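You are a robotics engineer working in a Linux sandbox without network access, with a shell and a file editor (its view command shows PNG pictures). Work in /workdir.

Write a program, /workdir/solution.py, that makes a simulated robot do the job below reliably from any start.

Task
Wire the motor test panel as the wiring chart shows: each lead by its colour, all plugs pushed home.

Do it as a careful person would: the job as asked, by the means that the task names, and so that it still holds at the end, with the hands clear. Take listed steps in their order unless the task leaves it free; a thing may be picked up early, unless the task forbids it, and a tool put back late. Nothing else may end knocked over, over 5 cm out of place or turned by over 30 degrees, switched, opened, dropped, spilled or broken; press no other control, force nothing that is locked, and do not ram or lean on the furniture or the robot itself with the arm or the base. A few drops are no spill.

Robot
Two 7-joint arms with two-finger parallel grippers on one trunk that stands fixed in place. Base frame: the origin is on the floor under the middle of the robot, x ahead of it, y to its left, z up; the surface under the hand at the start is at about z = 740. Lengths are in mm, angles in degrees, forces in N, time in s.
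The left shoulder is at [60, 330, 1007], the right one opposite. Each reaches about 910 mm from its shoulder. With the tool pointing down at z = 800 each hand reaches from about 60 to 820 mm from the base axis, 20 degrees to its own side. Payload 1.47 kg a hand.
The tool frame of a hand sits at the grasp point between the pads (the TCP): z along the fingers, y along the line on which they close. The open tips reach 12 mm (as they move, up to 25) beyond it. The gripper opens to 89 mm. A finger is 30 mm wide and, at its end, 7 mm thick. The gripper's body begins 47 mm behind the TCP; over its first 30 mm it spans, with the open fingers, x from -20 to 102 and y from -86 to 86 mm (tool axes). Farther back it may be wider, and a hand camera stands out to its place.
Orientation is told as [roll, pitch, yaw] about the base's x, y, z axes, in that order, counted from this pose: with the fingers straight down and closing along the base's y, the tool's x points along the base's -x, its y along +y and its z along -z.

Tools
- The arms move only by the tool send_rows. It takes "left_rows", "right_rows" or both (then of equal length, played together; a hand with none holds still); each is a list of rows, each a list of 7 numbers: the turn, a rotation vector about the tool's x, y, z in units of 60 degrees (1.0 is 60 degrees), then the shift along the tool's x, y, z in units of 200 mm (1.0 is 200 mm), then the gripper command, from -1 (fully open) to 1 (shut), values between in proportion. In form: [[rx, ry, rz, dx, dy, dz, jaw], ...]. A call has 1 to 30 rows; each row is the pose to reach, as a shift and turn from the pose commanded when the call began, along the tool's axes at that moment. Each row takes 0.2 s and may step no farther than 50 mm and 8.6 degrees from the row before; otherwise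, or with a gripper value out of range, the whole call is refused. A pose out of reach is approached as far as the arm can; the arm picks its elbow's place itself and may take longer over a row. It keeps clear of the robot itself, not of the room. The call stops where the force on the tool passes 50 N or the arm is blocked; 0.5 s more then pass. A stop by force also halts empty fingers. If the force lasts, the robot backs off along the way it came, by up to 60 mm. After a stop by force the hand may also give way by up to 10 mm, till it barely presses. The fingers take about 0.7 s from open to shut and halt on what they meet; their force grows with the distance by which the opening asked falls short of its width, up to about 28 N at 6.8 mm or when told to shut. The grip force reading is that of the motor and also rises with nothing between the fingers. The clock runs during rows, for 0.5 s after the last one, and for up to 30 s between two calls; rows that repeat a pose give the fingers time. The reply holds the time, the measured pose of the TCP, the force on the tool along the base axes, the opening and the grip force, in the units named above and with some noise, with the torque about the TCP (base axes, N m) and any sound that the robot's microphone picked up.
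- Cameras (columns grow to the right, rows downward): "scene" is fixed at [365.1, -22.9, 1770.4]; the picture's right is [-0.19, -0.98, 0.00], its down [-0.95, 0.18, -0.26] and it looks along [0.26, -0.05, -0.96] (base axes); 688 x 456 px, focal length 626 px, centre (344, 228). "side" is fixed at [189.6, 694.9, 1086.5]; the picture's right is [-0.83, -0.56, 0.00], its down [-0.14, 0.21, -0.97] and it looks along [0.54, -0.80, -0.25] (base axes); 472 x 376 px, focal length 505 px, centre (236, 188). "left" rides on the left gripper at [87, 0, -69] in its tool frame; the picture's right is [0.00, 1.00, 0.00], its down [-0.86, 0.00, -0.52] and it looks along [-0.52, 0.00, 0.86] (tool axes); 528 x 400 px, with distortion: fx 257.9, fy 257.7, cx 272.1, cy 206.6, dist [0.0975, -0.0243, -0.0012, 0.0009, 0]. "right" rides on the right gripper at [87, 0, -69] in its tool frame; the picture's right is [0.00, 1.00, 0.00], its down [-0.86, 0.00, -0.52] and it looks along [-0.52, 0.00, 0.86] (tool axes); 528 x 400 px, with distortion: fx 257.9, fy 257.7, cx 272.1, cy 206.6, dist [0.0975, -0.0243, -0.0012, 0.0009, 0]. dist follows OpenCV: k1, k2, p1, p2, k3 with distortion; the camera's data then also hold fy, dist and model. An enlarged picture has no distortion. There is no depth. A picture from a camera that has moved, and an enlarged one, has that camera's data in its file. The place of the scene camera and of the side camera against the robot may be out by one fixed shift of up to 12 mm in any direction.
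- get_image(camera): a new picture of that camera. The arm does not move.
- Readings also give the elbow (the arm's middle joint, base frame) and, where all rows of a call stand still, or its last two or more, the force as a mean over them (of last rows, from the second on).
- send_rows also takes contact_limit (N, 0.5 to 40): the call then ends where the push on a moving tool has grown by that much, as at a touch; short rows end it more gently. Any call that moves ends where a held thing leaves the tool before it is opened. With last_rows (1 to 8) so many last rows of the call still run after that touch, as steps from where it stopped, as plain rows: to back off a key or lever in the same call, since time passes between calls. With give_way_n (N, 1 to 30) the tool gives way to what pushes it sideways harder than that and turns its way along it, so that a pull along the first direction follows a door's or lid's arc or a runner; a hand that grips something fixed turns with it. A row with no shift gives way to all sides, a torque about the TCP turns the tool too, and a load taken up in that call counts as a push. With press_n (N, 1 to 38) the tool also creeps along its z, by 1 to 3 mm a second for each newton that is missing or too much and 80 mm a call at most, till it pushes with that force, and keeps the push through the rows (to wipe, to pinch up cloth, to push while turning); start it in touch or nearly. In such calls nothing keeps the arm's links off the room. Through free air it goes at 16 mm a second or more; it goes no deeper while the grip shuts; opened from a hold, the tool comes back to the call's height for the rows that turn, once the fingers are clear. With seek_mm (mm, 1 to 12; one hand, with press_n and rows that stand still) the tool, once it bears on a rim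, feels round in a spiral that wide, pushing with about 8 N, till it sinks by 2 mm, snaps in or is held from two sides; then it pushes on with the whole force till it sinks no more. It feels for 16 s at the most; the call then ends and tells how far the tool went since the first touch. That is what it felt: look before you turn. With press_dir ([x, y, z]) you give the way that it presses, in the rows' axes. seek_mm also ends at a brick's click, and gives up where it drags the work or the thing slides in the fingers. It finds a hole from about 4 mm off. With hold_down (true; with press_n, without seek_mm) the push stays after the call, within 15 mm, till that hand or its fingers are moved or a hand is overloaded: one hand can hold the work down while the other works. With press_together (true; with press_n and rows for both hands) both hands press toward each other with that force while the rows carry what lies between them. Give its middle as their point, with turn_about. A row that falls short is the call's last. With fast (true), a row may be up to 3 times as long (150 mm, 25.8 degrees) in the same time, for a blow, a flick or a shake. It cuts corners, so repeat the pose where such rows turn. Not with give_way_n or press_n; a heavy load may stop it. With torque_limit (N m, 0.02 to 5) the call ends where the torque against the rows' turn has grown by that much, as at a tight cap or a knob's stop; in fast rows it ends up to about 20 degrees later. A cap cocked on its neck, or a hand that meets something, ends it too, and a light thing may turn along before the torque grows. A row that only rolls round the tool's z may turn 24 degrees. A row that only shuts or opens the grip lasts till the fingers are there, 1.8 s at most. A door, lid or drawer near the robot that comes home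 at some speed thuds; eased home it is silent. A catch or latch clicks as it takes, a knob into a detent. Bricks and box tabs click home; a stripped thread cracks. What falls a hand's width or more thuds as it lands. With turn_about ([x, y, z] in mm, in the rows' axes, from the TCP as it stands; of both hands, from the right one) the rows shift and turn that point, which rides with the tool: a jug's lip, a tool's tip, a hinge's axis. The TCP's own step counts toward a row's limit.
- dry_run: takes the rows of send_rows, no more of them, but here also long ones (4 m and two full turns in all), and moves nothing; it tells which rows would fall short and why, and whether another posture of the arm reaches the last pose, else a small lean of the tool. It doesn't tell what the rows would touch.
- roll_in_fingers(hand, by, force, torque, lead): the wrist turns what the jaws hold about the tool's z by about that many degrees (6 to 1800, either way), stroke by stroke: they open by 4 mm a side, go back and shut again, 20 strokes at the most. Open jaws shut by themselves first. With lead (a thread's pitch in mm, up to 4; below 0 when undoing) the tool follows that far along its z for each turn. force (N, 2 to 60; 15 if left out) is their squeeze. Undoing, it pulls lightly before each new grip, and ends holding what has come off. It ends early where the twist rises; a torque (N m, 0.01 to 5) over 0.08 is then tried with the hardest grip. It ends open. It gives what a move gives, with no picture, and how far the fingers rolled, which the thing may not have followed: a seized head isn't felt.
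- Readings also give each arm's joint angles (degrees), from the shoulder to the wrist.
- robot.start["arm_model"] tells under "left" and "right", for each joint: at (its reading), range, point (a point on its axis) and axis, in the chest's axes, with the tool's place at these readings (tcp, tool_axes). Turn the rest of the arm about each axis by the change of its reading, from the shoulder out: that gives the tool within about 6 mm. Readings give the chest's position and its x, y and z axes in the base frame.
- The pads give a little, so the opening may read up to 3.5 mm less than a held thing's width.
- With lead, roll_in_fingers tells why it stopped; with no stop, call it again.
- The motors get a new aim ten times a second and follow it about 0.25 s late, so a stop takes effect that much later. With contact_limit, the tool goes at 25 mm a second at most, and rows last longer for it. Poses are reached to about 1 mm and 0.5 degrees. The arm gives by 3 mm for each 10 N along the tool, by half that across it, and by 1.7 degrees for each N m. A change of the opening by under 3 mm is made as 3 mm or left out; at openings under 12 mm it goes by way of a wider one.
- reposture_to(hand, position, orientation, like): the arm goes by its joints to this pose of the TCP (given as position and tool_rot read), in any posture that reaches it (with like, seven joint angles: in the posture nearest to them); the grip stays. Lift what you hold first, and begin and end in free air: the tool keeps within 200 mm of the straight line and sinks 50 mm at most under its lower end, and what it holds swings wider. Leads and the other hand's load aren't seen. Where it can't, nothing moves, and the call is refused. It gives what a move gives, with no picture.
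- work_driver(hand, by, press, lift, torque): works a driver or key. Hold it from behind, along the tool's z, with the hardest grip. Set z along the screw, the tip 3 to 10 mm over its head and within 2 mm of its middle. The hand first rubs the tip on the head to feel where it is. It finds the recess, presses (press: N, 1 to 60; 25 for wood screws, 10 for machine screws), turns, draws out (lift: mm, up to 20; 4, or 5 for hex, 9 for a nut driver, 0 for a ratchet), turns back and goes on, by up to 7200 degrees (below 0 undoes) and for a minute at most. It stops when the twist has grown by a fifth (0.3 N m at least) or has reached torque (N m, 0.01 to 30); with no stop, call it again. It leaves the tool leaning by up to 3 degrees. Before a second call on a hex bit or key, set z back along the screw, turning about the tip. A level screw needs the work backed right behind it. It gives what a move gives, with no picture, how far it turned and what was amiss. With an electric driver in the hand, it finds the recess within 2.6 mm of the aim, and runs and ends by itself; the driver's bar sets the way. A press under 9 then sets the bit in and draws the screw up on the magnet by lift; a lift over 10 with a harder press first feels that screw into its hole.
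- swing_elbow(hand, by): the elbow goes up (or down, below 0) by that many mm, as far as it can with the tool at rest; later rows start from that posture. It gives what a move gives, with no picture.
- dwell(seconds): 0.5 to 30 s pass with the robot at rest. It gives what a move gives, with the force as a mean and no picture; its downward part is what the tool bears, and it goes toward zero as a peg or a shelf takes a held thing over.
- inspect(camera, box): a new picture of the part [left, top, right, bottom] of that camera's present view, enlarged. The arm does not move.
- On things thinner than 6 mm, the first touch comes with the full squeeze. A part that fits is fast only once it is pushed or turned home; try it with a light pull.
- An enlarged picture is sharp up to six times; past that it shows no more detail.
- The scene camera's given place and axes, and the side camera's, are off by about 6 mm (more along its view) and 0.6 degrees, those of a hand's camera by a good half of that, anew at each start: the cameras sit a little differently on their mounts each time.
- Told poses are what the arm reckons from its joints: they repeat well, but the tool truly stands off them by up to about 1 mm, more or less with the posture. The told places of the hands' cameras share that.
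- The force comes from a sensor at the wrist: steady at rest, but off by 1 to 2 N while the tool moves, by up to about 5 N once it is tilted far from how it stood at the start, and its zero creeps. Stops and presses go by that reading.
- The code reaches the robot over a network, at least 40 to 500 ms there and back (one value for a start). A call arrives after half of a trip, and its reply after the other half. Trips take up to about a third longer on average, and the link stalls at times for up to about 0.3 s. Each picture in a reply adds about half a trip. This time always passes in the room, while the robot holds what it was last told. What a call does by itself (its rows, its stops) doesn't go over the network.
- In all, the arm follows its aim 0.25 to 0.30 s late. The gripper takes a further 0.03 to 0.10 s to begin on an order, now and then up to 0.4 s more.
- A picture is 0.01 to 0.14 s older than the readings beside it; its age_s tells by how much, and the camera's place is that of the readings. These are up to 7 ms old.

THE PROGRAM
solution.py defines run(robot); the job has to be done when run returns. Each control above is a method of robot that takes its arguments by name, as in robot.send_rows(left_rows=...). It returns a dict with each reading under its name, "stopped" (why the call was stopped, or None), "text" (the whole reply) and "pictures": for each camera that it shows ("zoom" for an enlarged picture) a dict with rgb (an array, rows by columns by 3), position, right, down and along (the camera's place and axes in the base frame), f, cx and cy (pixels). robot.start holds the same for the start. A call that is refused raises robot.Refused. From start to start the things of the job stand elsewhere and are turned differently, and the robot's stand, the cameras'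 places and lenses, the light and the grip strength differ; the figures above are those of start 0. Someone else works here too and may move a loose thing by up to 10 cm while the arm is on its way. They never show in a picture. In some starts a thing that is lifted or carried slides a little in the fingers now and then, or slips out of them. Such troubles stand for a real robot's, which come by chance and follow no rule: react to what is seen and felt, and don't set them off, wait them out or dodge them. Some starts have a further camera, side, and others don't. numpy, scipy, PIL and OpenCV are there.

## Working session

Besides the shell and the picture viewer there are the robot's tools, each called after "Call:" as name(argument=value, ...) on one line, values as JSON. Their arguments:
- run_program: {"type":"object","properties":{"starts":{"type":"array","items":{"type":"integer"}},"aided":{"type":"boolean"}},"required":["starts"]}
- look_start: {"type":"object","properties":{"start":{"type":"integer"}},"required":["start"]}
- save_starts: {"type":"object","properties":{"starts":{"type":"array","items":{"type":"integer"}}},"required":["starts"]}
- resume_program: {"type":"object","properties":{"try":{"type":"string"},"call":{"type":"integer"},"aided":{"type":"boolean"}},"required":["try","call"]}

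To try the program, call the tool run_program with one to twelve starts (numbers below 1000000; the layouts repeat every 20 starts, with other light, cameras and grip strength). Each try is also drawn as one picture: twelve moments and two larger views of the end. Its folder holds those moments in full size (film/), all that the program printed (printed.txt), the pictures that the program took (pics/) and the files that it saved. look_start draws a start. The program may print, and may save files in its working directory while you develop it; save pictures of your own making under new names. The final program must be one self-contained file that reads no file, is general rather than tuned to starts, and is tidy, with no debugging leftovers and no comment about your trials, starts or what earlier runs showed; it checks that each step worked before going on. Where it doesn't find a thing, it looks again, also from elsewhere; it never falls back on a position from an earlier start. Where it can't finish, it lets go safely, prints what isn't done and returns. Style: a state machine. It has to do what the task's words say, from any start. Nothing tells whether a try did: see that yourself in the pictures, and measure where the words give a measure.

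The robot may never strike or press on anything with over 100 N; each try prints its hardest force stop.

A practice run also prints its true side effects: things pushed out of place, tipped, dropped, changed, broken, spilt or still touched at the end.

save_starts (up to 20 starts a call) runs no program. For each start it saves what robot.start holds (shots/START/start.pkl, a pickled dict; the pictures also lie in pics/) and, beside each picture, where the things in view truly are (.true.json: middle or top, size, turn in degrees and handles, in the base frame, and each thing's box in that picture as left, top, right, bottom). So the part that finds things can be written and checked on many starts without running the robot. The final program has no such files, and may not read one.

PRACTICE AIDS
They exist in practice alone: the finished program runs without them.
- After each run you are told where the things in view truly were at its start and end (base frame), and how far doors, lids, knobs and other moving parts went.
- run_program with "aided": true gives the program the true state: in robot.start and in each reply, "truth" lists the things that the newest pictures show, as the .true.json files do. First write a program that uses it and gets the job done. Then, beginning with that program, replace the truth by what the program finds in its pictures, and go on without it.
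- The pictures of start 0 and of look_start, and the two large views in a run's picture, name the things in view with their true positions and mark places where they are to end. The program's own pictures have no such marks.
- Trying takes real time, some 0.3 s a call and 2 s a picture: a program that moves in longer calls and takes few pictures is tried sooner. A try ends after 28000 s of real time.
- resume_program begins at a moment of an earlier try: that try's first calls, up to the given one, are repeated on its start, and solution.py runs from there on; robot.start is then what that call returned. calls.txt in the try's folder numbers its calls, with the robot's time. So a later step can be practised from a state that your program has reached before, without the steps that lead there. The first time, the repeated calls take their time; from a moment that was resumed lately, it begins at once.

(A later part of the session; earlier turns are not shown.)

View /workdir/v/m.png

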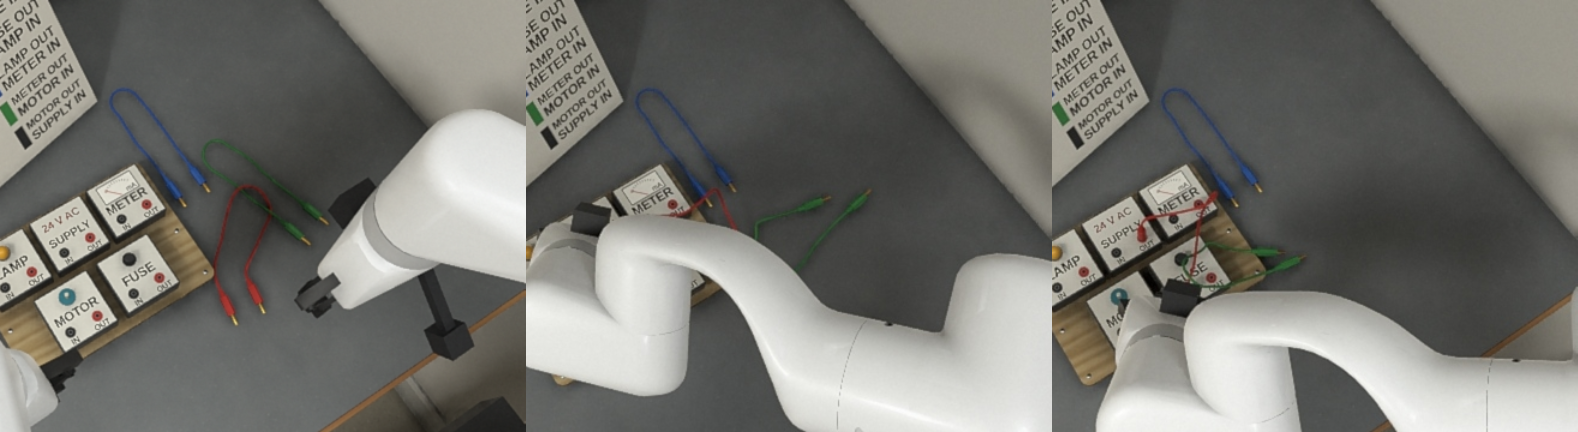

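```bash
cd /workdir && cat mk.sh && wc -l src/*.py && cat src/a_head.py src/b_motion.py
```

```text
cd /workdir; cat src/[a-c]_*.py src/d_*.py src/[e-w]_*.py src/dev.py > solution.py; python3 -c "import solution"
   117 src/a_head.py
   415 src/b_motion.py
    84 src/c_view.py
    37 src/d_panel.py
    97 src/dev.py
    92 src/e_survey.py
   215 src/f_plugs.py
   419 src/g_plan.py
   559 src/h_job.py
    13 src/x_arm.py
    25 src/x_collect.py
    27 src/x_seat.py
    18 src/x_settle.py
  2118 total
"""Wire the motor test panel as its chart shows.

A state machine.  The hand cameras find the panel and the plugs.  A lying plug is taken with
a leaning hand, so that it stands upright once the hand has swung over; a plug that can't be
taken like that is first laid out on the free bench.  Each plug is then felt into its socket
and pushed till it snaps home.  Lengths are in mm, forces in N, angles in degrees (joint
angles in radians).
"""
from dataclasses import dataclass, field, replace
from enum import Enum, auto

import cv2
import numpy as np
from scipy.optimize import least_squares
from scipy.spatial.transform import Rotation

# The chart: each lead's two sockets.
WIRING = {
    "red": ("SUPPLY OUT", "FUSE IN"),
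    "black": ("SUPPLY IN", "MOTOR OUT"),
    "blue": ("METER IN", "LAMP OUT"),
    "yellow": ("LAMP IN", "FUSE OUT"),
    "green": ("METER OUT", "MOTOR IN"),
}

# The panel, in its own frame: x to the back, y to the left, z = 0 on top of the sockets.
MODULES = {"LAMP": (71.5, 94.0), "SUPPLY": (71.5, 0.0), "METER": (71.5, -94.0),
           "MOTOR": (-28.5, 50.0), "FUSE": (-28.5, -50.0)}
SOCKETS = {f"{name} {pole}": np.array([x - 21.5, y + dy, 0.0])
           for name, (x, y) in MODULES.items() for pole, dy in (("IN", 21.0), ("OUT", -21.0))}
MODULE_HALF, COLLAR_R, COLLAR_H = 42.0, 7.0, 3.0
BOARD_X, BOARD_Y, BOARD_TOP, BENCH_TOP = (-86.0, 126.0), 148.0, -33.0, -45.0
KNOBS = {"LAMP": (12.0, 24.0), "MOTOR": (4.0, 14.0), "FUSE": (10.0, 11.0)}  # radius, top

# The part of the bench that the arms keep to, in the panel's frame.
FRONT_EDGE, RIGHT_WALL, LEFT_CLUTTER = -340.0, -550.0, 410.0

# A lead; stations along a plug are counted from the tip of its pin.
PIN_END, MIDDLE, BODY_END, PLUG_END = 15.5, 29.5, 43.5, 53.5
PIN_R, BODY_R, CORD_R, CORD_LENGTH = 2.0, 6.0, 2.0, 350.0

# The hand, in the tool frame.
PAD_HALF, PAD_TIP, FULL_GAP = 16.0, 24.7, 88.8
CAMERA_AT = np.array([87.0, 0.0, -69.0])
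CAMERA_TILT = 31.0

UP = np.array([0.0, 0.0, 1.0])
HAND_DOWN = np.diag([-1.0, 1.0, -1.0])


def unit(v):
    return v / np.linalg.norm(v, axis=-1, keepdims=True)


def level(heading):
    """The level unit vector with this heading."""
    a = np.radians(heading)
    return np.stack([np.cos(a), np.sin(a), np.zeros_like(a)], -1)


def heading_of(v):
    return float(np.degrees(np.arctan2(v[1], v[0])))


def wrap(angle):
    return (angle + 180.0) % 360.0 - 180.0


def tool_axes(heading, tilt):
    """Tool axes with the camera's side to this heading and the fingers tilted that way."""
    heading, tilt = np.broadcast_arrays(np.asarray(heading, float), np.radians(tilt))
    out, sin, cos = level(heading), np.sin(tilt)[..., None], np.cos(tilt)[..., None]
    x, z = out * cos + UP * sin, out * sin - UP * cos
    return np.stack([x, np.cross(z, x), z], -1)


def turn(vector):
    """The rotation matrix of a rotation vector in degrees."""
    return Rotation.from_rotvec(vector, degrees=True).as_matrix()


def turn_vector(R):
    """The rotation vectors, in radians, of many rotation matrices."""
    sine = (R[:, [2, 0, 1], [1, 2, 0]] - R[:, [1, 2, 0], [2, 0, 1]]) / 2
    size = np.linalg.norm(sine, axis=1) + 1e-12
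    return sine * (np.arctan2(size, (np.trace(R, axis1=1, axis2=2) - 1) / 2) / size)[:, None]


def floats(values):
    return [float(v) for v in values]


class Panel:
    """Where the panel stands."""

    def __init__(self, x, y, z, yaw):
        self.pose = np.array([x, y, z, yaw], float)
        self.origin, self.axes = self.pose[:3], turn([0, 0, yaw])
        self.bench = z + BENCH_TOP

    def to_base(self, points):
        return np.asarray(points, float) @ self.axes.T + self.origin

    def to_own(self, points):
        return (points - self.origin) @ self.axes

    def socket(self, name):
        return self.to_base(SOCKETS[name])

    def top_at(self, point):
        """The height of the surface under a point, in the panel's frame."""
        x, y, _ = self.to_own(point)
        if any(max(abs(x - mx), abs(y - my)) < MODULE_HALF for mx, my in MODULES.values()):
            return -COLLAR_H
        return BOARD_TOP if BOARD_X[0] < x < BOARD_X[1] and abs(y) < BOARD_Y else BENCH_TOP


# ---------------------------------------------------------------- arms and obstacles

class Chain:
    """The kinematics of one arm, for many postures at once."""

    def __init__(self, start, side):
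        model = start["arm_model"][side]
        chest, origin = np.array(start["chest axes"]).T, np.array(start["chest position"])
        self.zero = np.radians(model["at"])
        self.low, self.high = np.radians(model["range"]).T
        self.points = np.array(model["point"]) @ chest.T + origin
        self.axes = unit(np.array(model["axis"]) @ chest.T)
        self.tcp = chest @ model["tcp"] + origin
        self.tool = Rotation.from_matrix(chest @ np.array(model["tool_axes"]).T).as_matrix()
        self.skew = np.array([np.cross(np.eye(3), axis) for axis in self.axes])
        self.mirror = np.sign(self.axes[4] @ (self.points[5] - self.points[3]))
        self.wall = -np.inf  # the y of the wall to the right, once it is known

    def forward(self, q):
        """TCP, tool axes, joint places and joint axes of the postures q."""
        change = np.atleast_2d(q) - self.zero
        n = len(change)
        R, shift = np.tile(np.eye(3), (n, 1, 1)), np.zeros((n, 3))
        places, axes = np.empty((n, 7, 3)), np.empty((n, 7, 3))
        for j, K in enumerate(self.skew):
            places[:, j], axes[:, j] = R @ self.points[j] + shift, R @ self.axes[j]
            angle = change[:, j, None, None]
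            R = R @ (np.eye(3) + np.sin(angle) * K + (1 - np.cos(angle)) * (K @ K))
            shift = places[:, j] - R @ self.points[j]
        return R @ self.tcp + shift, R @ self.tool, places, axes

    def solve(self, p, R, q, rounds=40, ease=0.0):
        """Postures near q for the poses p, R, and which of them get there.

        With ease, the spare joint motion lifts the elbow, draws it off the wall and leaves
        the joints' ends; without, this is how the arm itself follows a straight move."""
        q = np.array(np.atleast_2d(q), float)
        low, high = self.low + 0.1, self.high - 0.1
        for k in range(rounds + 1):
            tcp, tool, places, axes = self.forward(q)
            miss = np.hstack([(p - tcp) / 300, turn_vector(R @ tool.transpose(0, 2, 1))])
            if k == rounds:
                return q, np.linalg.norm(miss, axis=1) < 3e-3
            J = np.concatenate([np.cross(axes, tcp[:, None] - places) / 300, axes], 2)
            wish = np.zeros_like(q)
            if ease and k < rounds - 2:
                wish = np.maximum(0, low + 0.6 - q) - np.maximum(0, q - high + 0.6)
                housing = places[:, 3] - 72 * self.mirror * axes[:, 3]
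                sway = np.cross(axes[:, :3], housing[:, None] - places[:, :3]) / 300
                sag = np.clip((places[:, 0, 2] + 200 - places[:, 3, 2]) / 300, 0, 1)
                crowded = np.clip((self.wall + 135 - housing[:, 1]) / 70, 0, 1)
                wish[:, :3] += sway[..., 2] * sag[:, None] + sway[..., 1] * crowded[:, None]
                wish *= ease
            rest = miss - np.einsum("nji,nj->ni", J, wish)
            gain = np.linalg.solve(J.transpose(0, 2, 1) @ J + 5e-4 * np.eye(6), rest[..., None])
            step = wish + (J @ gain)[..., 0]
            step *= np.minimum(1, 0.4 / (np.abs(step).max(1) + 1e-9))[:, None]
            q = np.clip(q + step, low, high)

    def strain(self, q):
        """How awkward postures are: joints near their ends, a low or inward elbow, a stretch."""
        q = np.atleast_2d(q)
        places = self.forward(q)[2]
        room = np.degrees(np.minimum(q - self.low, self.high - q))
        shoulder, elbow, wrist = places[:, 0], places[:, 3], places[:, 5]
        return ((np.maximum(0, 28 - room) / 12) ** 2).sum(1) \
            + (np.maximum(0, shoulder[:, 2] + 140 - elbow[:, 2]) / 90) ** 2 \
            + (np.maximum(0, 190 - np.hypot(elbow[:, 1], np.maximum(elbow[:, 0], 0))) / 50) ** 2 \
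            + (np.maximum(0, np.linalg.norm(wrist - shoulder, axis=1) - 620) / 15) ** 2

    def balls(self, places, axes):
        """Balls that cover the arm between shoulder and wrist: their places and radii."""
        shoulder, top, elbow, wrist = places[:, [0, 2, 3, 5]].transpose(1, 0, 2)
        hinge, fore, bend = self.mirror * axes[:, 3:6].transpose(1, 0, 2)
        points = [0.2 * shoulder + 0.8 * top, elbow, elbow - 72 * hinge,
                  wrist - 262 * fore - 55 * hinge, wrist - 175 * fore - 10 * hinge,
                  wrist - 95 * fore - 36 * bend, wrist - 52 * bend, wrist]
        return np.stack(points, 1), np.array([60.0, 56, 52, 52, 55, 58, 50, 55])


def finger_balls(gap):
    """Small balls along the rims of the finger tips: x, y, z and radius in the tool frame."""
    tip = PAD_TIP - 13.0 * (gap / FULL_GAP) ** 3
    rim = [(x, tip - 3.5) for x in (-12.5, -6, 0, 6, 12.5)]
    rim += [(x, tip - back) for x in (-12.5, 12.5) for back in (11, 20, 32)]
    balls = [(x, s * (gap / 2 + 3.5), z, 3.5) for x, z in rim for s in (-1, 1)]
    balls += [(0, s * (gap / 2 + 6.5), tip - back, 7.5) for back in (21, 34) for s in (-1, 1)]
    return np.array(balls)


def body_balls(gap):
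    """Balls that cover the gripper's body, its linkage, its camera and the flange."""
    paired = [(0, gap / 2 + 14, -26, 15), (0, 47 + gap / 3, -58, 13), (0, 26, -70, 29),
              (0, 22, -105, 34), (0, 14, -140, 40), (-45, 9, -96, 17), (-45, 9, -117, 17)]
    single = [(93, 0, -86, 20), (70, 0, -105, 8), (50, 0, -118, 8),
              (0, 0, -180, 41), (0, 0, -220, 41), (0, 0, -255, 43)]
    return np.array([(x, s * y, z, r) for x, y, z, r in paired for s in (-1, 1)] + single, float)


def box_distance(points, boxes):
    """The distance from points to the nearest of some boxes (low corner, high corner)."""
    best = np.full(points.shape[:-1], np.inf)
    for low, high in boxes:
        out = np.maximum(np.asarray(low) - points, points - np.asarray(high))
        inside = np.minimum(out.max(-1), 0)
        best = np.minimum(best, np.sqrt((np.maximum(out, 0) ** 2).sum(-1)) + inside)
    return best


class Room:
    """What the arms have to keep clear of."""

    def __init__(self, panel, filled=()):
        self.panel, self.filled = panel, list(filled)
        h = MODULE_HALF
        self.low = [((BOARD_X[0], -BOARD_Y, -99), (BOARD_X[1], BOARD_Y, BOARD_TOP))]
        self.low += [((x - h, y - h, -99), (x + h, y + h, -COLLAR_H)) for x, y in MODULES.values()]
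        for name, (r, top) in KNOBS.items():
            x, y = MODULES[name]
            self.low.append(((x + 23 - r, y - r, -9), (x + 23 + r, y + r, top)))
        self.cords = []
        for name in self.filled:
            at = SOCKETS[name]
            self.low.append((at - [7, 7, 5], at + [7, 7, PLUG_END - PIN_END + 6]))
            self.cords.append((at - [35, 35, 0], at + [35, 35, 80]))
        self.tall = [((-2000, -2000, -999), (2000, RIGHT_WALL, 2000)),
                     ((-150, LEFT_CLUTTER, -99), (40, 2000, BENCH_TOP + 45)),
                     ((-200, LEFT_CLUTTER + 140, -99), (40, 2000, BENCH_TOP + 260)),
                     ((40, LEFT_CLUTTER + 20, -99), (2000, 2000, BENCH_TOP + 340))]

    def distance(self, points):
        """From points in the base frame to everything solid but the bench top."""
        own = self.panel.to_own(points)
        x, y, z = own[..., 0], own[..., 1], own[..., 2] - BENCH_TOP
        chart = np.maximum.reduce([0.906 * (BOARD_X[1] - x) + 0.423 * z, z - 290,
                                   -270 - y, y - 370])
        best = np.minimum(chart, box_distance(own, self.tall))
        near = (z < 190) & (np.abs(x) < 230) & (np.abs(y) < 260)
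        best[near] = np.minimum(best[near], box_distance(own[near], self.low))
        return best

    def ball_room(self, p, R, balls, bench=True):
        """The least clearance of balls that ride with tools at the poses p, R."""
        points = p[:, None] + balls[:, :3] @ R.transpose(0, 2, 1)
        gaps = self.distance(points)
        if bench:
            gaps = np.minimum(gaps, points[..., 2] - self.panel.bench)
        return (gaps - balls[:, 3]).min(1)

    def among_cords(self, p, R, balls):
        """How deep such balls reach in among the cords that arch over the plugs."""
        if not self.cords:
            return np.zeros(len(p))
        points = self.panel.to_own(p[:, None] + balls[:, :3] @ R.transpose(0, 2, 1))
        return np.maximum(0, balls[:, 3] - box_distance(points, self.cords)).max(1)


class Arm:
    """One arm of the robot: its readings, its moves and the planning of its postures."""

    def __init__(self, link, side):
        self.link, self.side = link, side
        self.sign = 1 if side == "left" else -1
        self.chain = Chain(link.last, side)
        self.random = np.random.default_rng(1)
        self.jaw, self.other, self.home = -1.0, None, None
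        self.mount = np.zeros(6)  # how the camera sits off its told place: shift, turn

    # Readings

    def read(self, name):
        return np.array(self.link.last[f"{self.side}_{name}"], float)

    @property
    def pose(self):
        rot = Rotation.from_euler("xyz", self.read("tool_rot"), degrees=True).as_matrix()
        return self.read("position"), rot @ HAND_DOWN

    @property
    def joints(self):
        return np.radians(self.read("joint angles"))

    @property
    def gap(self):
        return float(self.read("finger_gap"))

    @property
    def force(self):
        steady = f"{self.side}_mean force" in self.link.last
        return self.read("mean force" if steady else "ft_force")

    # Moves

    def shift(self, by, spin=(0, 0, 0), step=25.0, rest=2, **options):
        """Move the commanded pose by a shift and a turn (base axes); True if not stopped."""
        R = self.pose[1]
        by, spin = R.T @ np.asarray(by, float), R.T @ np.asarray(spin, float)
        n = int(np.ceil(max(np.linalg.norm(by) / step, np.linalg.norm(spin) / 6, 1)))
        n = min(n, 30 - rest)
        rows = [floats([*spin * k / n / 60, *by * k / n / 200, self.jaw]) for k in range(1, n + 1)]
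        reply = self.link.call("send_rows", **{f"{self.side}_rows": rows + rows[-1:] * rest},
                               **options)
        return not reply["stopped"]

    def move(self, p, R=None, **options):
        """Go straight to a pose; True if not stopped."""
        here, axes = self.pose
        spin = np.zeros(3) if R is None else \
            Rotation.from_matrix(R @ axes.T).as_rotvec(degrees=True)
        return self.shift(p - here, spin, **options)

    def trace(self, places, axes, **options):
        """Go through some poses in one call; True if not stopped."""
        here, start = self.pose
        rows, p, R = [], here, start
        for goal, goal_axes in zip(places, axes):
            spin = Rotation.from_matrix(goal_axes @ R.T).as_rotvec(degrees=True)
            n = int(np.ceil(max(np.linalg.norm(goal - p) / 40, np.linalg.norm(spin) / 8, 1)))
            for share in np.arange(1, n + 1) / n:
                turned = Rotation.from_matrix(start.T @ turn(spin * share) @ R)
                rows.append(floats([*turned.as_rotvec(degrees=True) / 60,
                                    *(p + (goal - p) * share - here) @ start / 200, self.jaw]))
            p, R = goal, goal_axes
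        reply = self.link.call("send_rows", **{f"{self.side}_rows": rows[:30]}, **options)
        return not reply["stopped"]

    def set_gap(self, gap):
        self.jaw = float(np.clip(1 - 2 * gap / FULL_GAP, -1, 1))
        self.shift(np.zeros(3), rest=1)

    def repose(self, q, p=None, R=None):
        """Go by the joints to the posture q (to the pose p, R, if given)."""
        if p is None:
            p, R = (part[0] for part in self.chain.forward(q)[:2])
        angles = Rotation.from_matrix(R @ HAND_DOWN).as_euler("xyz", degrees=True)
        try:
            reply = self.link.call("reposture_to", hand=self.side, position=floats(p),
                                   orientation=floats(angles), like=floats(np.degrees(q)))
        except self.link.robot.Refused:
            return False
        return not reply["stopped"] and np.linalg.norm(self.pose[0] - p) < 10

    def line_up(self, room, places, axes, goal):
        """Swing the elbow so that tracing these poses will end near the posture goal."""
        p, R = self.pose
        for place, tool in [*zip(places[::-1], axes[::-1]), (p, R)]:
            goal, reached = self.chain.solve(place, tool, goal, 5)
        apart = np.abs(goal - self.joints).max()
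        for left in range(int(np.ceil(apart / 0.3)), 0, -1) if reached[0] and apart > 0.1 else ():
            q, reached = self.chain.solve(p, R, self.joints + (goal - self.joints) / left, 5)
            clear = self.arm_room(room, np.vstack([self.joints, q]))
            if not reached[0] or np.abs(q - self.joints).max() > 0.5 \
                    or clear[1] < min(22, clear[0]) or not self.repose(q[0], p, R):
                break

    # Planning

    def hand(self):
        """Balls over the hand as it is open now, in the tool frame."""
        return np.vstack([body_balls(self.gap), finger_balls(self.gap)[::3]])

    def all_balls(self, q, gap):
        """Balls over the whole arm and hand in the postures q: their places and radii."""
        p, R, places, axes = self.chain.forward(q)
        hand = np.vstack([body_balls(gap), [(0, s * (gap / 2 + 6), 4, 24) for s in (-1, 1)]])
        links, radii = self.chain.balls(places, axes)
        return (np.concatenate([links, p[:, None] + hand[:, :3] @ R.transpose(0, 2, 1)], 1),
                np.concatenate([radii, hand[:, 3]]))

    def arm_room(self, room, q, parked=False):
        """Clearance of the arm from the room, and of arm and hand from the rest of the robot.

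        With parked, the other arm is taken to have made way."""
        points, radii = self.all_balls(q, 40.0)
        links = points[:, :8]
        gaps = np.minimum(room.distance(links), links[..., 2] - room.panel.bench) - radii[:8]
        known = parked and self.other.home is not None
        theirs, their_radii = self.other.all_balls(self.other.home if known else self.other.joints,
                                                   self.other.gap)
        solid, solid_radii = list(theirs[0, ::2]), list(their_radii[::2] + 15)
        for arm in (self, self.other):
            solid += [arm.chain.points[0] - [0, 0, down] for down in (0, 110, 220)]
            solid_radii += [75.0] * 3
        apart = np.linalg.norm(points[:, 2::2, None] - np.array(solid), axis=-1) \
            - radii[2::2, None] - np.array(solid_radii)
        return np.minimum(gaps.min(1), apart.min((1, 2)) - 15)

    def postures(self, room, p, R, seeds=40, parked=False):
        """Free postures for the poses p, R: which pose each is for, the posture, its cost."""
        p, R = np.reshape(p, (-1, 3)), np.reshape(R, (-1, 3, 3))
        which = np.repeat(np.arange(len(p)), seeds)
        q = self.random.uniform(self.chain.low, self.chain.high, (len(which), 7))
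        near = np.arange(len(q)) % 3 == 0
        q[near] = self.joints + self.random.normal(0, 0.4, (near.sum(), 7))
        q[::seeds] = self.joints
        q, _ = self.chain.solve(p[which], R[which], q, 22)
        q, reached = self.chain.solve(p[which], R[which], q, 14, ease=0.3)
        which, q = which[reached], q[reached]
        if not len(q):
            return which, q, np.zeros(0)
        clear = self.arm_room(room, q, parked)
        cost = self.chain.strain(q) + (np.maximum(0, 70 - clear) / 30) ** 2
        return which[clear > 30], q[clear > 30], cost[clear > 30]

    def way_costs(self, room, starts, ends):
        """The costs of going straight by the joints; infinite where that isn't free."""
        starts, ends = np.broadcast_arrays(np.atleast_2d(starts), np.atleast_2d(ends))
        n = int(np.clip(np.abs(ends - starts).max() / 0.12, 6, 30))
        q = starts[:, None] + np.linspace(0, 1, n)[:, None] * (ends - starts)[:, None]
        q = q.reshape(-1, 7)
        p, R = self.chain.forward(q)[:2]
        hand = self.hand()
        cost = np.abs(ends - starts).max(1) * 0.6 + np.linalg.norm(ends - starts, axis=1) * 0.3 \
            + room.among_cords(p, R, hand + [0, 0, 0, 25]).reshape(-1, n).max(1) / 8
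        for clear, margin, slack in ((room.ball_room(p, R, hand), 40, 4),
                                     (self.arm_room(room, q), 22, 0.1)):
            clear = clear.reshape(-1, n)
            cost[clear.min(1) < np.minimum(margin, clear[:, [0, -1]].min(1) - slack)] = np.inf
        return cost

    def route(self, room, goals, costs):
        """The best of some goal postures (its index) and the postures on the way there."""
        here = self.joints
        order = np.argsort(costs + 0.6 * np.abs(goals - here).max(1))[:14]
        total = costs[order] + self.way_costs(room, here, goals[order])
        least = (costs[order] + 1.2 * np.abs(goals[order] - here).max(1)).min()
        best, answer = total.min(), (order[total.argmin()], [goals[order[total.argmin()]]])
        for attempt, k in enumerate(np.resize(order[:4], 10)):
            if best < least + 1.5 or (np.isfinite(best) and attempt >= 4):
                break
            share = self.random.uniform(0, 1, (90, 1))
            via = here + share * (goals[k] - here) + self.random.normal(0, 0.45, (90, 7))
            via = np.clip(via, self.chain.low + 0.15, self.chain.high - 0.15)
            p, R = self.chain.forward(via)[:2]
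            via = via[(p[:, 2] > room.panel.bench + 180) & (self.arm_room(room, via) > 30)
                      & (room.ball_room(p, R, self.hand()) > 60)][:20]
            if len(via):
                cost = costs[k] + 0.5 + self.way_costs(room, here, via) \
                    + self.way_costs(room, via, goals[k])
                if cost.min() < best:
                    best, answer = cost.min(), (k, [via[cost.argmin()], goals[k]])
        return answer if np.isfinite(best) else (None, [])

    def follow(self, way, p=None, R=None):
        """Go through postures, in pieces short enough to stay on the planned way."""
        for k, goal in enumerate(way):
            start = self.joints
            pieces = max(1, int(np.ceil((np.abs(goal - start) / [1, 1, 1, 1, 1.3, 1.3, 2]).max())))
            for piece in range(1, pieces + 1):
                last = piece == pieces and k == len(way) - 1
                q = start + (goal - start) * piece / pieces
                if not (self.repose(q, p, R) if last else self.repose(q)):
                    return False
        return True

    def go(self, room, p, R, extra=0.0):
        """Take the empty hand to the best of some poses; False if none can be reached."""
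        p, R = np.reshape(p, (-1, 3)), np.reshape(R, (-1, 3, 3))
        extra = np.broadcast_to(extra, len(p))
        free = np.flatnonzero(room.ball_room(p, R, self.hand()) > 25)
        for _ in range(3 if len(free) else 0):
            which, q, cost = self.postures(room, p[free], R[free], max(12, 120 // len(free)))
            if not len(q):
                return False
            k, way = self.route(room, q, cost + extra[free[which]])
            if way and self.follow(way, p[free[which[k]]], R[free[which[k]]]):
                return True
        return False

    def reach(self, room, q, p=None, R=None):
        """Take the empty hand to a posture (to the pose p, R, if given); False if it can't."""
        for _ in range(2):
            way = self.route(room, q[None], np.zeros(1))[1]
            if way and self.follow(way, p, R):
                return True
        return False

    def park(self, room):
        """Stand high up on the own side, out of the other arm's way."""
        if self.home is None:
            spot = self.chain.points[0] + [240, 0, 90]
            spot[1] = max(spot[1] + self.sign * 30, self.chain.wall + 170)
            headings = -self.sign * np.array([45.0, 90, 135])
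            _, q, cost = self.postures(room, np.tile(spot, (3, 1)), tool_axes(headings, 0))
            if not len(q):
                return
            self.home = q[np.argmin(cost + 0.5 * np.abs(q[:, [0, 2, 4, 6]]).sum(1))]
        for _ in range(3):
            if np.linalg.norm(self.pose[0] - self.chain.forward(self.home)[0]) < 15 \
                    or self.reach(room, self.home):
                return
            self.shift(UP * 60, contact_limit=6)

    def look_at(self, room, target, distance, headings=range(0, 360, 30), slants=(0,)):
        """Aim the camera at a point from that far; slant is the view's angle to the vertical."""
        options = np.array([(h, s) for s in slants for h in headings], float)
        R = tool_axes(options[:, 0], CAMERA_TILT - options[:, 1])
        along = R @ [-np.sin(np.radians(CAMERA_TILT)), 0, np.cos(np.radians(CAMERA_TILT))]
        p = target - along * distance - R @ CAMERA_AT
        return self.go(room, p, R, np.abs(options[:, 1] - slants[0]) / 12)


class Link:
    """The calls to the robot, and its latest readings."""

    def __init__(self, robot):
        self.robot, self.last, self.heard = robot, robot.start, ""

    def call(self, name, **arguments):
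        self.last = getattr(self.robot, name)(**arguments)
        self.heard += "".join(line for line in self.last["text"].splitlines()
                              if line.startswith("heard"))
        return self.last
```

```bash
cd /workdir && cat src/c_view.py src/d_panel.py
```

```text
# ---------------------------------------------------------------- cameras

class View:
    """A picture with its camera's place."""

    def __init__(self, picture, mount=None):
        self.rgb = picture.get("rgb")
        self.told_place = np.array(picture["position"], float)
        self.told_axes = np.column_stack([picture[k] for k in ("right", "down", "along")])
        self.focal = np.array([picture["f"], picture.get("fy", picture["f"])])
        self.centre = np.array([picture["cx"], picture["cy"]]) - 0.5
        self.radial = picture["dist"][:2] if "dist" in picture else (0.0, 0.0)
        self.remount(np.zeros(6) if mount is None else mount)

    def remount(self, mount):
        self.place = self.told_place + self.told_axes @ mount[:3]
        self.axes = self.told_axes @ turn(mount[3:])

    def project(self, points):
        own = (np.asarray(points, float) - self.place) @ self.axes
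        flat = own[..., :2] / np.maximum(own[..., 2:], 1.0)
        r2 = np.minimum((flat ** 2).sum(-1, keepdims=True), 2.5)
        return flat * (1 + self.radial[0] * r2 + self.radial[1] * r2 ** 2) * self.focal + self.centre

    def sees(self, points, border=0):
        uv = self.project(points)
        return ((uv >= border) & (uv <= np.array(self.rgb.shape[1::-1]) - 1 - border)).all(-1)

    def sample(self, image, points):
        """An image of this view at some points (an array of rows by columns by 3)."""
        uv = np.clip(self.project(points), -9, 9999).astype(np.float32)
        return cv2.remap(image, uv[..., 0], uv[..., 1], cv2.INTER_LINEAR)


def plane_grid(centre, half, step):
    """Level points about a centre; the rows go along x and the columns along y."""
    xs, ys = (np.arange(-h, h + step / 2, step) for h in np.broadcast_to(half, 2))
    return centre + np.stack(np.broadcast_arrays(xs[:, None], ys[None], 0.0), -1)


class Eye:
    """The camera on a hand."""

    def __init__(self, arm):
        self.arm, self.link = arm, arm.link
        picture = self.link.robot.get_image(camera=arm.side)["pictures"][arm.side]
        self.size = np.array(picture["rgb"].shape[1::-1], float)
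        self.lens = View(picture)
        p, R = arm.pose
        self.offset, self.attitude = R.T @ (self.lens.told_place - p), R.T @ self.lens.told_axes

    def crop(self, low, high):
        box = [int(round(v)) for v in (*low, *high)]
        reply = self.link.robot.inspect(camera=self.arm.side, box=box)
        view = View(reply["pictures"]["zoom"], self.arm.mount)
        view.side = self.arm.side
        return view

    def shoot(self, points, zoom=6.0):
        """An enlarged picture that holds these points."""
        p, R = self.arm.pose
        self.lens.told_place, self.lens.told_axes = p + R @ self.offset, R @ self.attitude
        self.lens.remount(self.arm.mount)
        uv = np.clip(self.lens.project(np.reshape(points, (-1, 3))), 0, self.size)
        half = self.size * np.clip((np.ptp(uv, axis=0) / self.size).max(), 1 / zoom, 1) / 2
        middle = np.clip((uv.min(0) + uv.max(0)) / 2, half, self.size - half)
        return self.crop(middle - half, middle + half)

    def overview(self):
        """The whole view at twice the sharpness, pieced together from its quarters."""
        quarter, size = self.size * 0.54, (2 * self.size).astype(int)
        focal, centre = 2.08 * self.lens.focal[0], 2 * self.lens.centre
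        canvas = np.zeros((size[1], size[0], 3), np.uint8)
        for corner in ((0, 0), (1, 0), (0, 1), (1, 1)):
            low = (self.size - quarter) * corner
            view = self.crop(low, low + quarter)
            scale = focal / view.focal[0]
            warp = np.column_stack([np.eye(2) * scale, centre - scale * view.centre])
            cv2.warpAffine(view.rgb, warp, canvas.shape[1::-1], canvas,
                           borderMode=cv2.BORDER_TRANSPARENT)
        view.rgb, view.focal, view.centre = canvas, np.full(2, focal), centre
        return view


def panel_pattern(step, yaw):
    """Two kernels that answer to the panel's white faces and to its red collars."""
    own = plane_grid(np.zeros(3), (160, 180), step) @ turn([0, 0, yaw])
    edge = np.min([np.abs(own[..., :2] - at).max(-1) for at in MODULES.values()], 0)
    red = np.min([np.linalg.norm(own - at, axis=-1)
                  for name, at in SOCKETS.items() if name.endswith("OUT")], 0)

    def kernel(inside, around):
        return (inside / inside.sum() - around / around.sum()).astype(np.float32)

    return (kernel(edge < MODULE_HALF - 3, (edge > MODULE_HALF) & (edge < MODULE_HALF + 9)),
            kernel(red < COLLAR_R, (red > COLLAR_R + 3) & (red < COLLAR_R + 9)))


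def find_panel(views, bench=740.0):
    """Roughly where the panel stands, from the best of some views, and how well it matched."""
    step, z = 3.0, bench - BENCH_TOP
    grid = plane_grid(np.array([570.0, 0.0, z - COLLAR_H]), (390, 540), step)
    maps = []
    for view in views:
        rgb = view.sample(cv2.GaussianBlur(view.rgb, (0, 0), 0.7), grid).astype(np.float32) + 8
        white = np.minimum(rgb.min(-1) / np.percentile(view.rgb.min(-1), 98), 1)
        red = np.clip(np.log(rgb[..., 0] / rgb[..., 1:].max(-1)) / 0.5 - 0.3, 0, 1)
        maps.append((white.astype(np.float32), red))
    best, pose = 0.0, None
    for yaw in np.arange(-30.0, 31.0, 3.0):
        kernels = panel_pattern(step, yaw)
        for pair in maps:
            faces, collars = (np.maximum(cv2.filter2D(m, -1, k, borderType=cv2.BORDER_CONSTANT), 0)
                              for m, k in zip(pair, kernels))
            score = np.sqrt(faces * collars)
            at = np.unravel_index(score.argmax(), score.shape)
            if score[at] > best:
                best, pose = float(score[at]), (*grid[at][:2], z, yaw)
    return (Panel(*pose) if pose else None), best
```

```bash
cd /workdir && cat src/e_survey.py src/f_plugs.py
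```

```text
def collar_outline(view, green, at):
    """The middle of the collar near a point, from its outline on the white face, or None."""
    rays = level(np.arange(0.0, 360.0, 12.0))
    slant = (at - view.place)[:2] / (view.place[2] - at[2])
    radius = COLLAR_R + np.abs(rays[:, :2] @ slant) * COLLAR_H / 2
    across = np.linspace(-2.4, 2.4, 25)
    basis = np.column_stack([rays[:, :2], np.ones(len(rays))])
    for _ in range(4):
        points = at + rays[:, None] * (radius[:, None] + across)[..., None]
        if not view.sees(points, 1).all():
            return None
        shade = view.sample(green, points)
        dark, light = np.median(shade[:, :3]), np.median(shade[:, -3:])
        if light < 1.35 * dark + 10:
            return None
        inside = np.clip(((light + dark) / 2 - shade) / (0.4 * (light - dark)) + 0.5, 0, 1)
        edge = inside.mean(1) * 5.0 - 2.5
        good = np.abs(edge - np.median(edge)) < 2.5
        for limit in (0.8, 0.45):
            fit = np.linalg.lstsq(basis[good], edge[good], rcond=None)[0]
            good = np.abs(edge - basis @ fit) < limit
            if good.sum() < 8:
                return None
        at = at + [fit[0], fit[1], 0]
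    return at if good.mean() > 0.8 and abs(fit[2]) < 1.0 else None


def find_collars(view, panel, names, reach):
    """The pixels of those sockets' collars that a view shows within reach of their places."""
    step = 1.0
    middles = {name: panel.socket(name) - UP * COLLAR_H / 2 for name in names}
    middles = {name: at for name, at in middles.items() if view.sees(at)}
    green = view.rgb[..., 1].astype(np.float32)
    r = np.linalg.norm(plane_grid(np.zeros(3), 11, step), axis=-1)
    disc, ring = (r > 3) & (r < COLLAR_R - 0.5), (r > COLLAR_R + 1) & (r < 11)
    kernel = (ring / ring.sum() - disc / disc.sum()).astype(np.float32)
    answers = {}
    for name, at in middles.items():
        patch = np.log(view.sample(green, plane_grid(at, reach + 11, step)) + 15)
        answers[name] = np.clip(cv2.filter2D(patch, -1, kernel)[11:-11, 11:-11], 0, 1.2)
    if not answers:
        return {}
    shifts = plane_grid(np.zeros(3), reach, step)
    common = shifts.reshape(-1, 3)[sum(answers.values()).argmax()]
    near = np.linalg.norm(shifts - common, axis=-1) < 6
    found = {}
    for name, answer in answers.items():
        at = collar_outline(view, green, middles[name] + shifts[near][answer[near].argmax()])
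        if at is not None:
            found[name] = view.project(at)
    return found


def adjust(panel, sightings):
    """Fit the panel's pose and the hand cameras' mounts to the collars seen in many views.

    Gives the panel, the mounts and the typical misfit in mm."""
    sides = ("left", "right")
    spread = np.concatenate([[30, 30, 10, 5], np.tile([3, 3, 3, 0.4, 0.4, 0.4], 2)])
    first = np.concatenate([panel.pose, np.zeros(12)])

    def misfits(x):
        guess, errors = Panel(*x[:4]), []
        for view, found in sightings:
            view.remount(x[4:].reshape(2, 6)[sides.index(view.side)])
            at = np.array([guess.socket(name) for name in found]) - UP * COLLAR_H / 2
            scale = np.linalg.norm(at - view.place, axis=1, keepdims=True) / view.focal
            errors.append(((view.project(at) - list(found.values())) * scale).ravel())
        return np.concatenate(errors)

    x = least_squares(lambda x: np.concatenate([misfits(x) / 0.7, (x - first) / spread]),
                      first, loss="soft_l1", f_scale=2.0, x_scale=spread).x
    return Panel(*x[:4]), dict(zip(sides, x[4:].reshape(2, 6))), np.median(np.abs(misfits(x)))


def sight_socket(view, panel, name, empty):
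    """Where a socket is as this view has it, from the empty sockets' collars; and how many."""
    found = find_collars(view, panel, empty, 7)
    socket, spread = panel.socket(name), np.array([1.5, 1.5, 1.2, 0.3, 0.3, 0.3])
    if not found:
        return socket, 0
    arms = np.array([panel.socket(other) for other in found]) - UP * COLLAR_H / 2 - socket
    scale = np.linalg.norm(socket + arms - view.place, axis=1, keepdims=True) / view.focal

    def misfits(x):
        seen = view.project(socket + x[:3] + arms @ turn(x[3:]).T) - list(found.values())
        return np.concatenate([(seen * scale).ravel() / 0.12, x / spread])

    x = least_squares(misfits, np.zeros(6), loss="soft_l1", f_scale=1.5, x_scale=spread).x
    return socket + x[:3], len(found)


# ---------------------------------------------------------------- finding plugs

@dataclass
class Plug:
    """Where a plug is: the tip of its pin, and the way that the pin points."""
    colour: str
    tip: np.ndarray
    axis: np.ndarray
    score: float = 0.0
    views: list = field(default_factory=list)

    def at(self, station):
        return self.tip - np.multiply.outer(station, self.axis)

    @property
    def middle(self):
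        return self.at(MIDDLE)

    def levelled(self):
        axis = unit(self.axis * [1, 1, 0])
        return Plug(self.colour, self.middle + MIDDLE * axis, axis, self.score, self.views)

    def surround(self, margin):
        """Points all round the plug, for framing a picture."""
        return (self.at([0, PLUG_END])[:, None] + margin * np.vstack([np.eye(3), -np.eye(3)]))


def ramp(x, low, high):
    return np.clip((x - low) / (high - low), 0, 1)


def likeness(rgb, colour):
    """How much each pixel looks like a lead's colour, or like brass."""
    light = np.log(rgb.astype(np.float32) + 8)
    u, v = light[..., 0] - light[..., 1], light[..., 2] - light[..., 1]
    if colour == "red":
        return ramp(u + 0.3 * v, 0.2, 0.6)
    if colour == "green":
        return ramp(np.minimum(-u, -v), 0.1, 0.4)
    if colour == "blue":
        return ramp((v - u) / 2, 0.12, 0.34)
    golden = ramp(np.abs(u - 0.12), 0.45, 0.25)
    if colour == "yellow":
        return ramp(-v, 0.35, 0.85) * golden
    if colour == "brass":
        return ramp(-v, 0.1, 0.65) * golden * (1 - 0.6 * ramp(-v, 0.85, 1.1))
    grey = ramp(np.hypot(u, v), 0.4, 0.2)
    lightness = light.max(-1)
    return (5.6 - grey * lightness - (1 - grey) * np.maximum(lightness, 4.9)) / 0.55


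def plug_match(body, brass, spots, headings, step):
    """How well level plugs with their middles at some pixels of two plan views fit them."""
    ahead = level(headings)[None, :, None, :2] / step
    left = level(headings + 90)[None, :, None, :2] / step

    def read(image, station, side):
        at = spots[:, None, None] + (MIDDLE - station.reshape(-1, 1)) * ahead \
            + side.reshape(-1, 1) * left
        at = at.reshape(len(spots), -1, 2).astype(np.float32)
        values = cv2.remap(image, at[..., 1], at[..., 0], cv2.INTER_LINEAR,
                           borderMode=cv2.BORDER_REPLICATE)
        return values.reshape(len(spots), len(headings), -1)

    def mean(image, stations, sides):
        return read(image, *np.meshgrid(stations, sides)).mean(-1)

    def beside(image, stations, side):
        one, other = mean(image, stations, [side]), mean(image, stations, [-side])
        return 0.7 * np.maximum(one, other) + 0.3 * np.minimum(one, other)

    along, pin_along, arc = [18, 24, 30, 35, 41], [2.5, 6, 9, 12.5], np.linspace(-1.6, 1.6, 9)
    inside = np.minimum(mean(body, along[:3], [-4, 0, 4]), mean(body, along[2:], [-4, 0, 4]))
    pin = mean(brass, pin_along, [0])
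    marks = [inside - beside(body, along, 10), inside - beside(body, [9, 12], 5),
             mean(body, [46, 49, 52], [-1.5, 1.5]) - beside(body, [49, 53], 7.5),
             pin - beside(brass, pin_along[:3], 4.5),
             pin - 0.85 * read(brass, -6 * np.cos(arc), 6 * np.sin(arc)).max(-1)]
    return np.prod(np.clip(marks, 0, 0.9), axis=0) ** 0.2


def spot_plugs(view, colour, height, count=5):
    """The likeliest places of level plugs of a colour at that height in a view."""
    step = 1.25
    reach = (view.place[2] - height) / -view.axes[2, 2]
    grid = plane_grid(view.place + view.axes[:, 2] * reach, 420, step)
    seen = view.sees(grid)
    body, brass = (view.sample(likeness(view.rgb, name), grid) for name in (colour, "brass"))
    thick = cv2.erode(cv2.GaussianBlur(body, (0, 0), 1), np.ones((3, 3)))
    thick -= cv2.morphologyEx(thick, cv2.MORPH_OPEN, np.ones((17, 17)))
    thin = cv2.morphologyEx(brass, cv2.MORPH_TOPHAT, np.ones((7, 7)))
    promise = np.clip(thick, 0, 0.6) * np.clip(cv2.dilate(thin, np.ones((37, 37))), 0, 0.4) * seen
    promise[::2, ::2] = promise[1::2, 1::2] = 0
    spots = np.column_stack(np.unravel_index(np.argsort(-promise, axis=None)[:2500], seen.shape))
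    headings = np.arange(0.0, 360.0, 6.0)
    match = plug_match(body, brass, spots, headings, step)
    places, best, plugs = grid[tuple(spots.T)], match.max(1), []
    while len(plugs) < count and best.max() > 0.15:
        k = best.argmax()
        axis = level(headings[match[k].argmax()])
        plugs.append(Plug(colour, places[k] + axis * MIDDLE, axis, float(best[k]), [view]))
        best[np.linalg.norm(places - places[k], axis=1) < 11] = 0
    return plugs


def plug_outline():
    """Points of a plug's outline: station, offset, bulge, outward normal (two), part, weight."""
    rows = []
    for side in (-1, 1):
        rows += [(s, side * PIN_R, 0, 0, side, 0, 1.0) for s in np.linspace(2.5, 10.5, 5)]
        rows += [(s, side * 6.2, 0, 0, side, 1, 0.7) for s in np.linspace(17.5, 41.5, 7)]
        rows += [(s, side * (4.4 - 0.14 * (s - BODY_END)), 0, 0, side, 3, 0.4) for s in (49, 52)]
        rows += [(PIN_END, side * y, np.sqrt(6.2 ** 2 - y * y), 1, 0, 2, 1.3) for y in (3, 4, 5)]
        rows += [(BODY_END, side * y, -np.sqrt(6.2 ** 2 - y * y), -1, 0, 3, 1.0)
                 for y in (4.9, 5.4)]
        rows += [(0, side * y, np.sqrt(1.2 ** 2 - y * y), 1, 0, 0, 1.6) for y in (0.2, 0.7)]
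    outline = np.array(rows, float)
    outline[:, :2] += outline[:, 3:5] * [0.45, -0.25]  # blur eats into the edges
    return outline


OUTLINE = plug_outline()


def outline_points(view, tips, axes):
    """For many poses of a plug: its outline as a view shows it, and the outward normals."""
    station, offset, bulge, forward, sideways = OUTLINE[:, :5].T[..., None]
    core = tips[:, None] - station * axes[:, None]
    sight = unit(view.place - core)
    facing = (sight * axes[:, None]).sum(-1, keepdims=True)
    ahead = unit(axes[:, None] - facing * sight)
    across = np.cross(ahead, sight)
    return (core + offset * across + bulge * np.abs(facing) * ahead,
            forward * ahead + sideways * across)


def fit_plug(guess, views, shifts, turns, rounds=11):
    """The pose near a guess whose outline best matches some views.

    shifts and turns are the uncertainties of the guess: vectors in mm and in degrees."""
    shifts, turns = np.reshape(shifts, (-1, 3)), np.radians(np.reshape(turns, (-1, 3)))
    part, weight = OUTLINE[:, 5], OUTLINE[:, 6] / OUTLINE[:, 6].sum()
    images = [cv2.GaussianBlur(np.dstack([likeness(view.rgb, "brass"),
                                          likeness(view.rgb, guess.colour),
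                                          np.sqrt(view.rgb.mean(-1, dtype=np.float32)) / 2.5]),
                               (0, 0), 0.9) for view in views]

    def poses(x):
        axes = unit(guess.axis + np.cross(x[:, len(shifts):] @ turns, guess.axis))
        return guess.at(24.0) + x[:, :len(shifts)] @ shifts + 24 * axes, axes

    def contrasts(x, bands):
        total = 0.0
        for view, image in zip(views, images):
            points, normals = outline_points(view, *poses(x))
            for band in bands:
                inward = np.where(part == 0, min(band, 1.3), band)[:, None]
                step = view.sample(image, points - inward * normals) \
                    - view.sample(image, points + band * normals)
                colour = np.clip(np.where(part == 0, step[..., 0], step[..., 1]), -0.2, 1)
                total = total + np.tanh(1.3 * colour + 0.4 * np.abs(step[..., 2]) * (band < 0.6))
        return total / len(views) / len(bands)

    random, size = np.random.default_rng(0), len(shifts) + len(turns)
    mean, spread = np.zeros(size), np.eye(size)
    for k in range(rounds):
        band = 2.2 * (0.2 / 2.2) ** (k / (rounds - 1))
        x = random.multivariate_normal(mean, spread, 900 if k == 0 else 260)
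        score = contrasts(x, (band, 2 * band) if k > 2 else (band,)) @ weight \
            - 0.004 * (x ** 2).sum(1)
        elite = x[np.argsort(-score)[:26]]
        spread = 0.75 * np.cov(elite.T) * 1.3 + 0.25 * spread * (k > 0)
        mean = elite.mean(0)
    match = contrasts(mean[None], (1.0,))[0]
    pin, body = match[part == 0].mean(), match[(part == 1) | (part == 2)].mean()
    tip, axis = poses(mean[None])
    return Plug(guess.colour, tip[0], axis[0], float(np.sqrt(max(pin, 0) * max(body, 0))), views)


def fit_lying(guess, views, slack=2.5, lean=3.0, rise=1.5):
    """Fit a plug that lies about where guessed, free to be higher or lower in the first view."""
    sight = unit(guess.middle - views[0].place)
    return fit_plug(guess, views, [[slack, 0, 0], [0, slack, 0], sight * rise / -sight[2]],
                    [UP * 6, unit(np.cross(guess.axis, UP)) * lean])


def rest_on_panel(plug, panel):
    """A plug spotted at the bench's level, moved along the line of sight onto what bears it."""
    eye = plug.views[0].place
    for top in (-COLLAR_H, BOARD_TOP):
        middle = eye + (plug.middle - eye) * (panel.origin[2] + top + BODY_R - eye[2]) \
            / (plug.middle[2] - eye[2])
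        if panel.top_at(middle) >= top:
            return Plug(plug.colour, middle + MIDDLE * plug.axis, plug.axis, plug.score, plug.views)
    return plug


def clutter_map(views):
    """A function that tells how much lies on the bench at some points, from 0 to 1."""
    images = []
    for view in views:
        light = np.log(cv2.GaussianBlur(view.rgb, (0, 0), 1.2).astype(np.float32) + 8)
        bench = np.log(cv2.medianBlur(view.rgb, 41).astype(np.float32) + 8)
        tint = np.ptp(light - np.median(light[::9, ::9], axis=(0, 1)), axis=-1)
        marks = np.maximum(ramp(tint, 0.15, 0.3), ramp(np.abs(light - bench).max(-1), 0.15, 0.3))
        images.append(cv2.dilate(marks, np.ones((17, 17))))

    def clutter(points):
        seen = [np.where(view.sees(points, 12), view.sample(image, points), np.nan)
                for view, image in zip(views, images)]
        return np.nan_to_num(np.fmin.reduce([points[..., 0] * np.nan, *seen]), nan=0.3)

    return clutter
```

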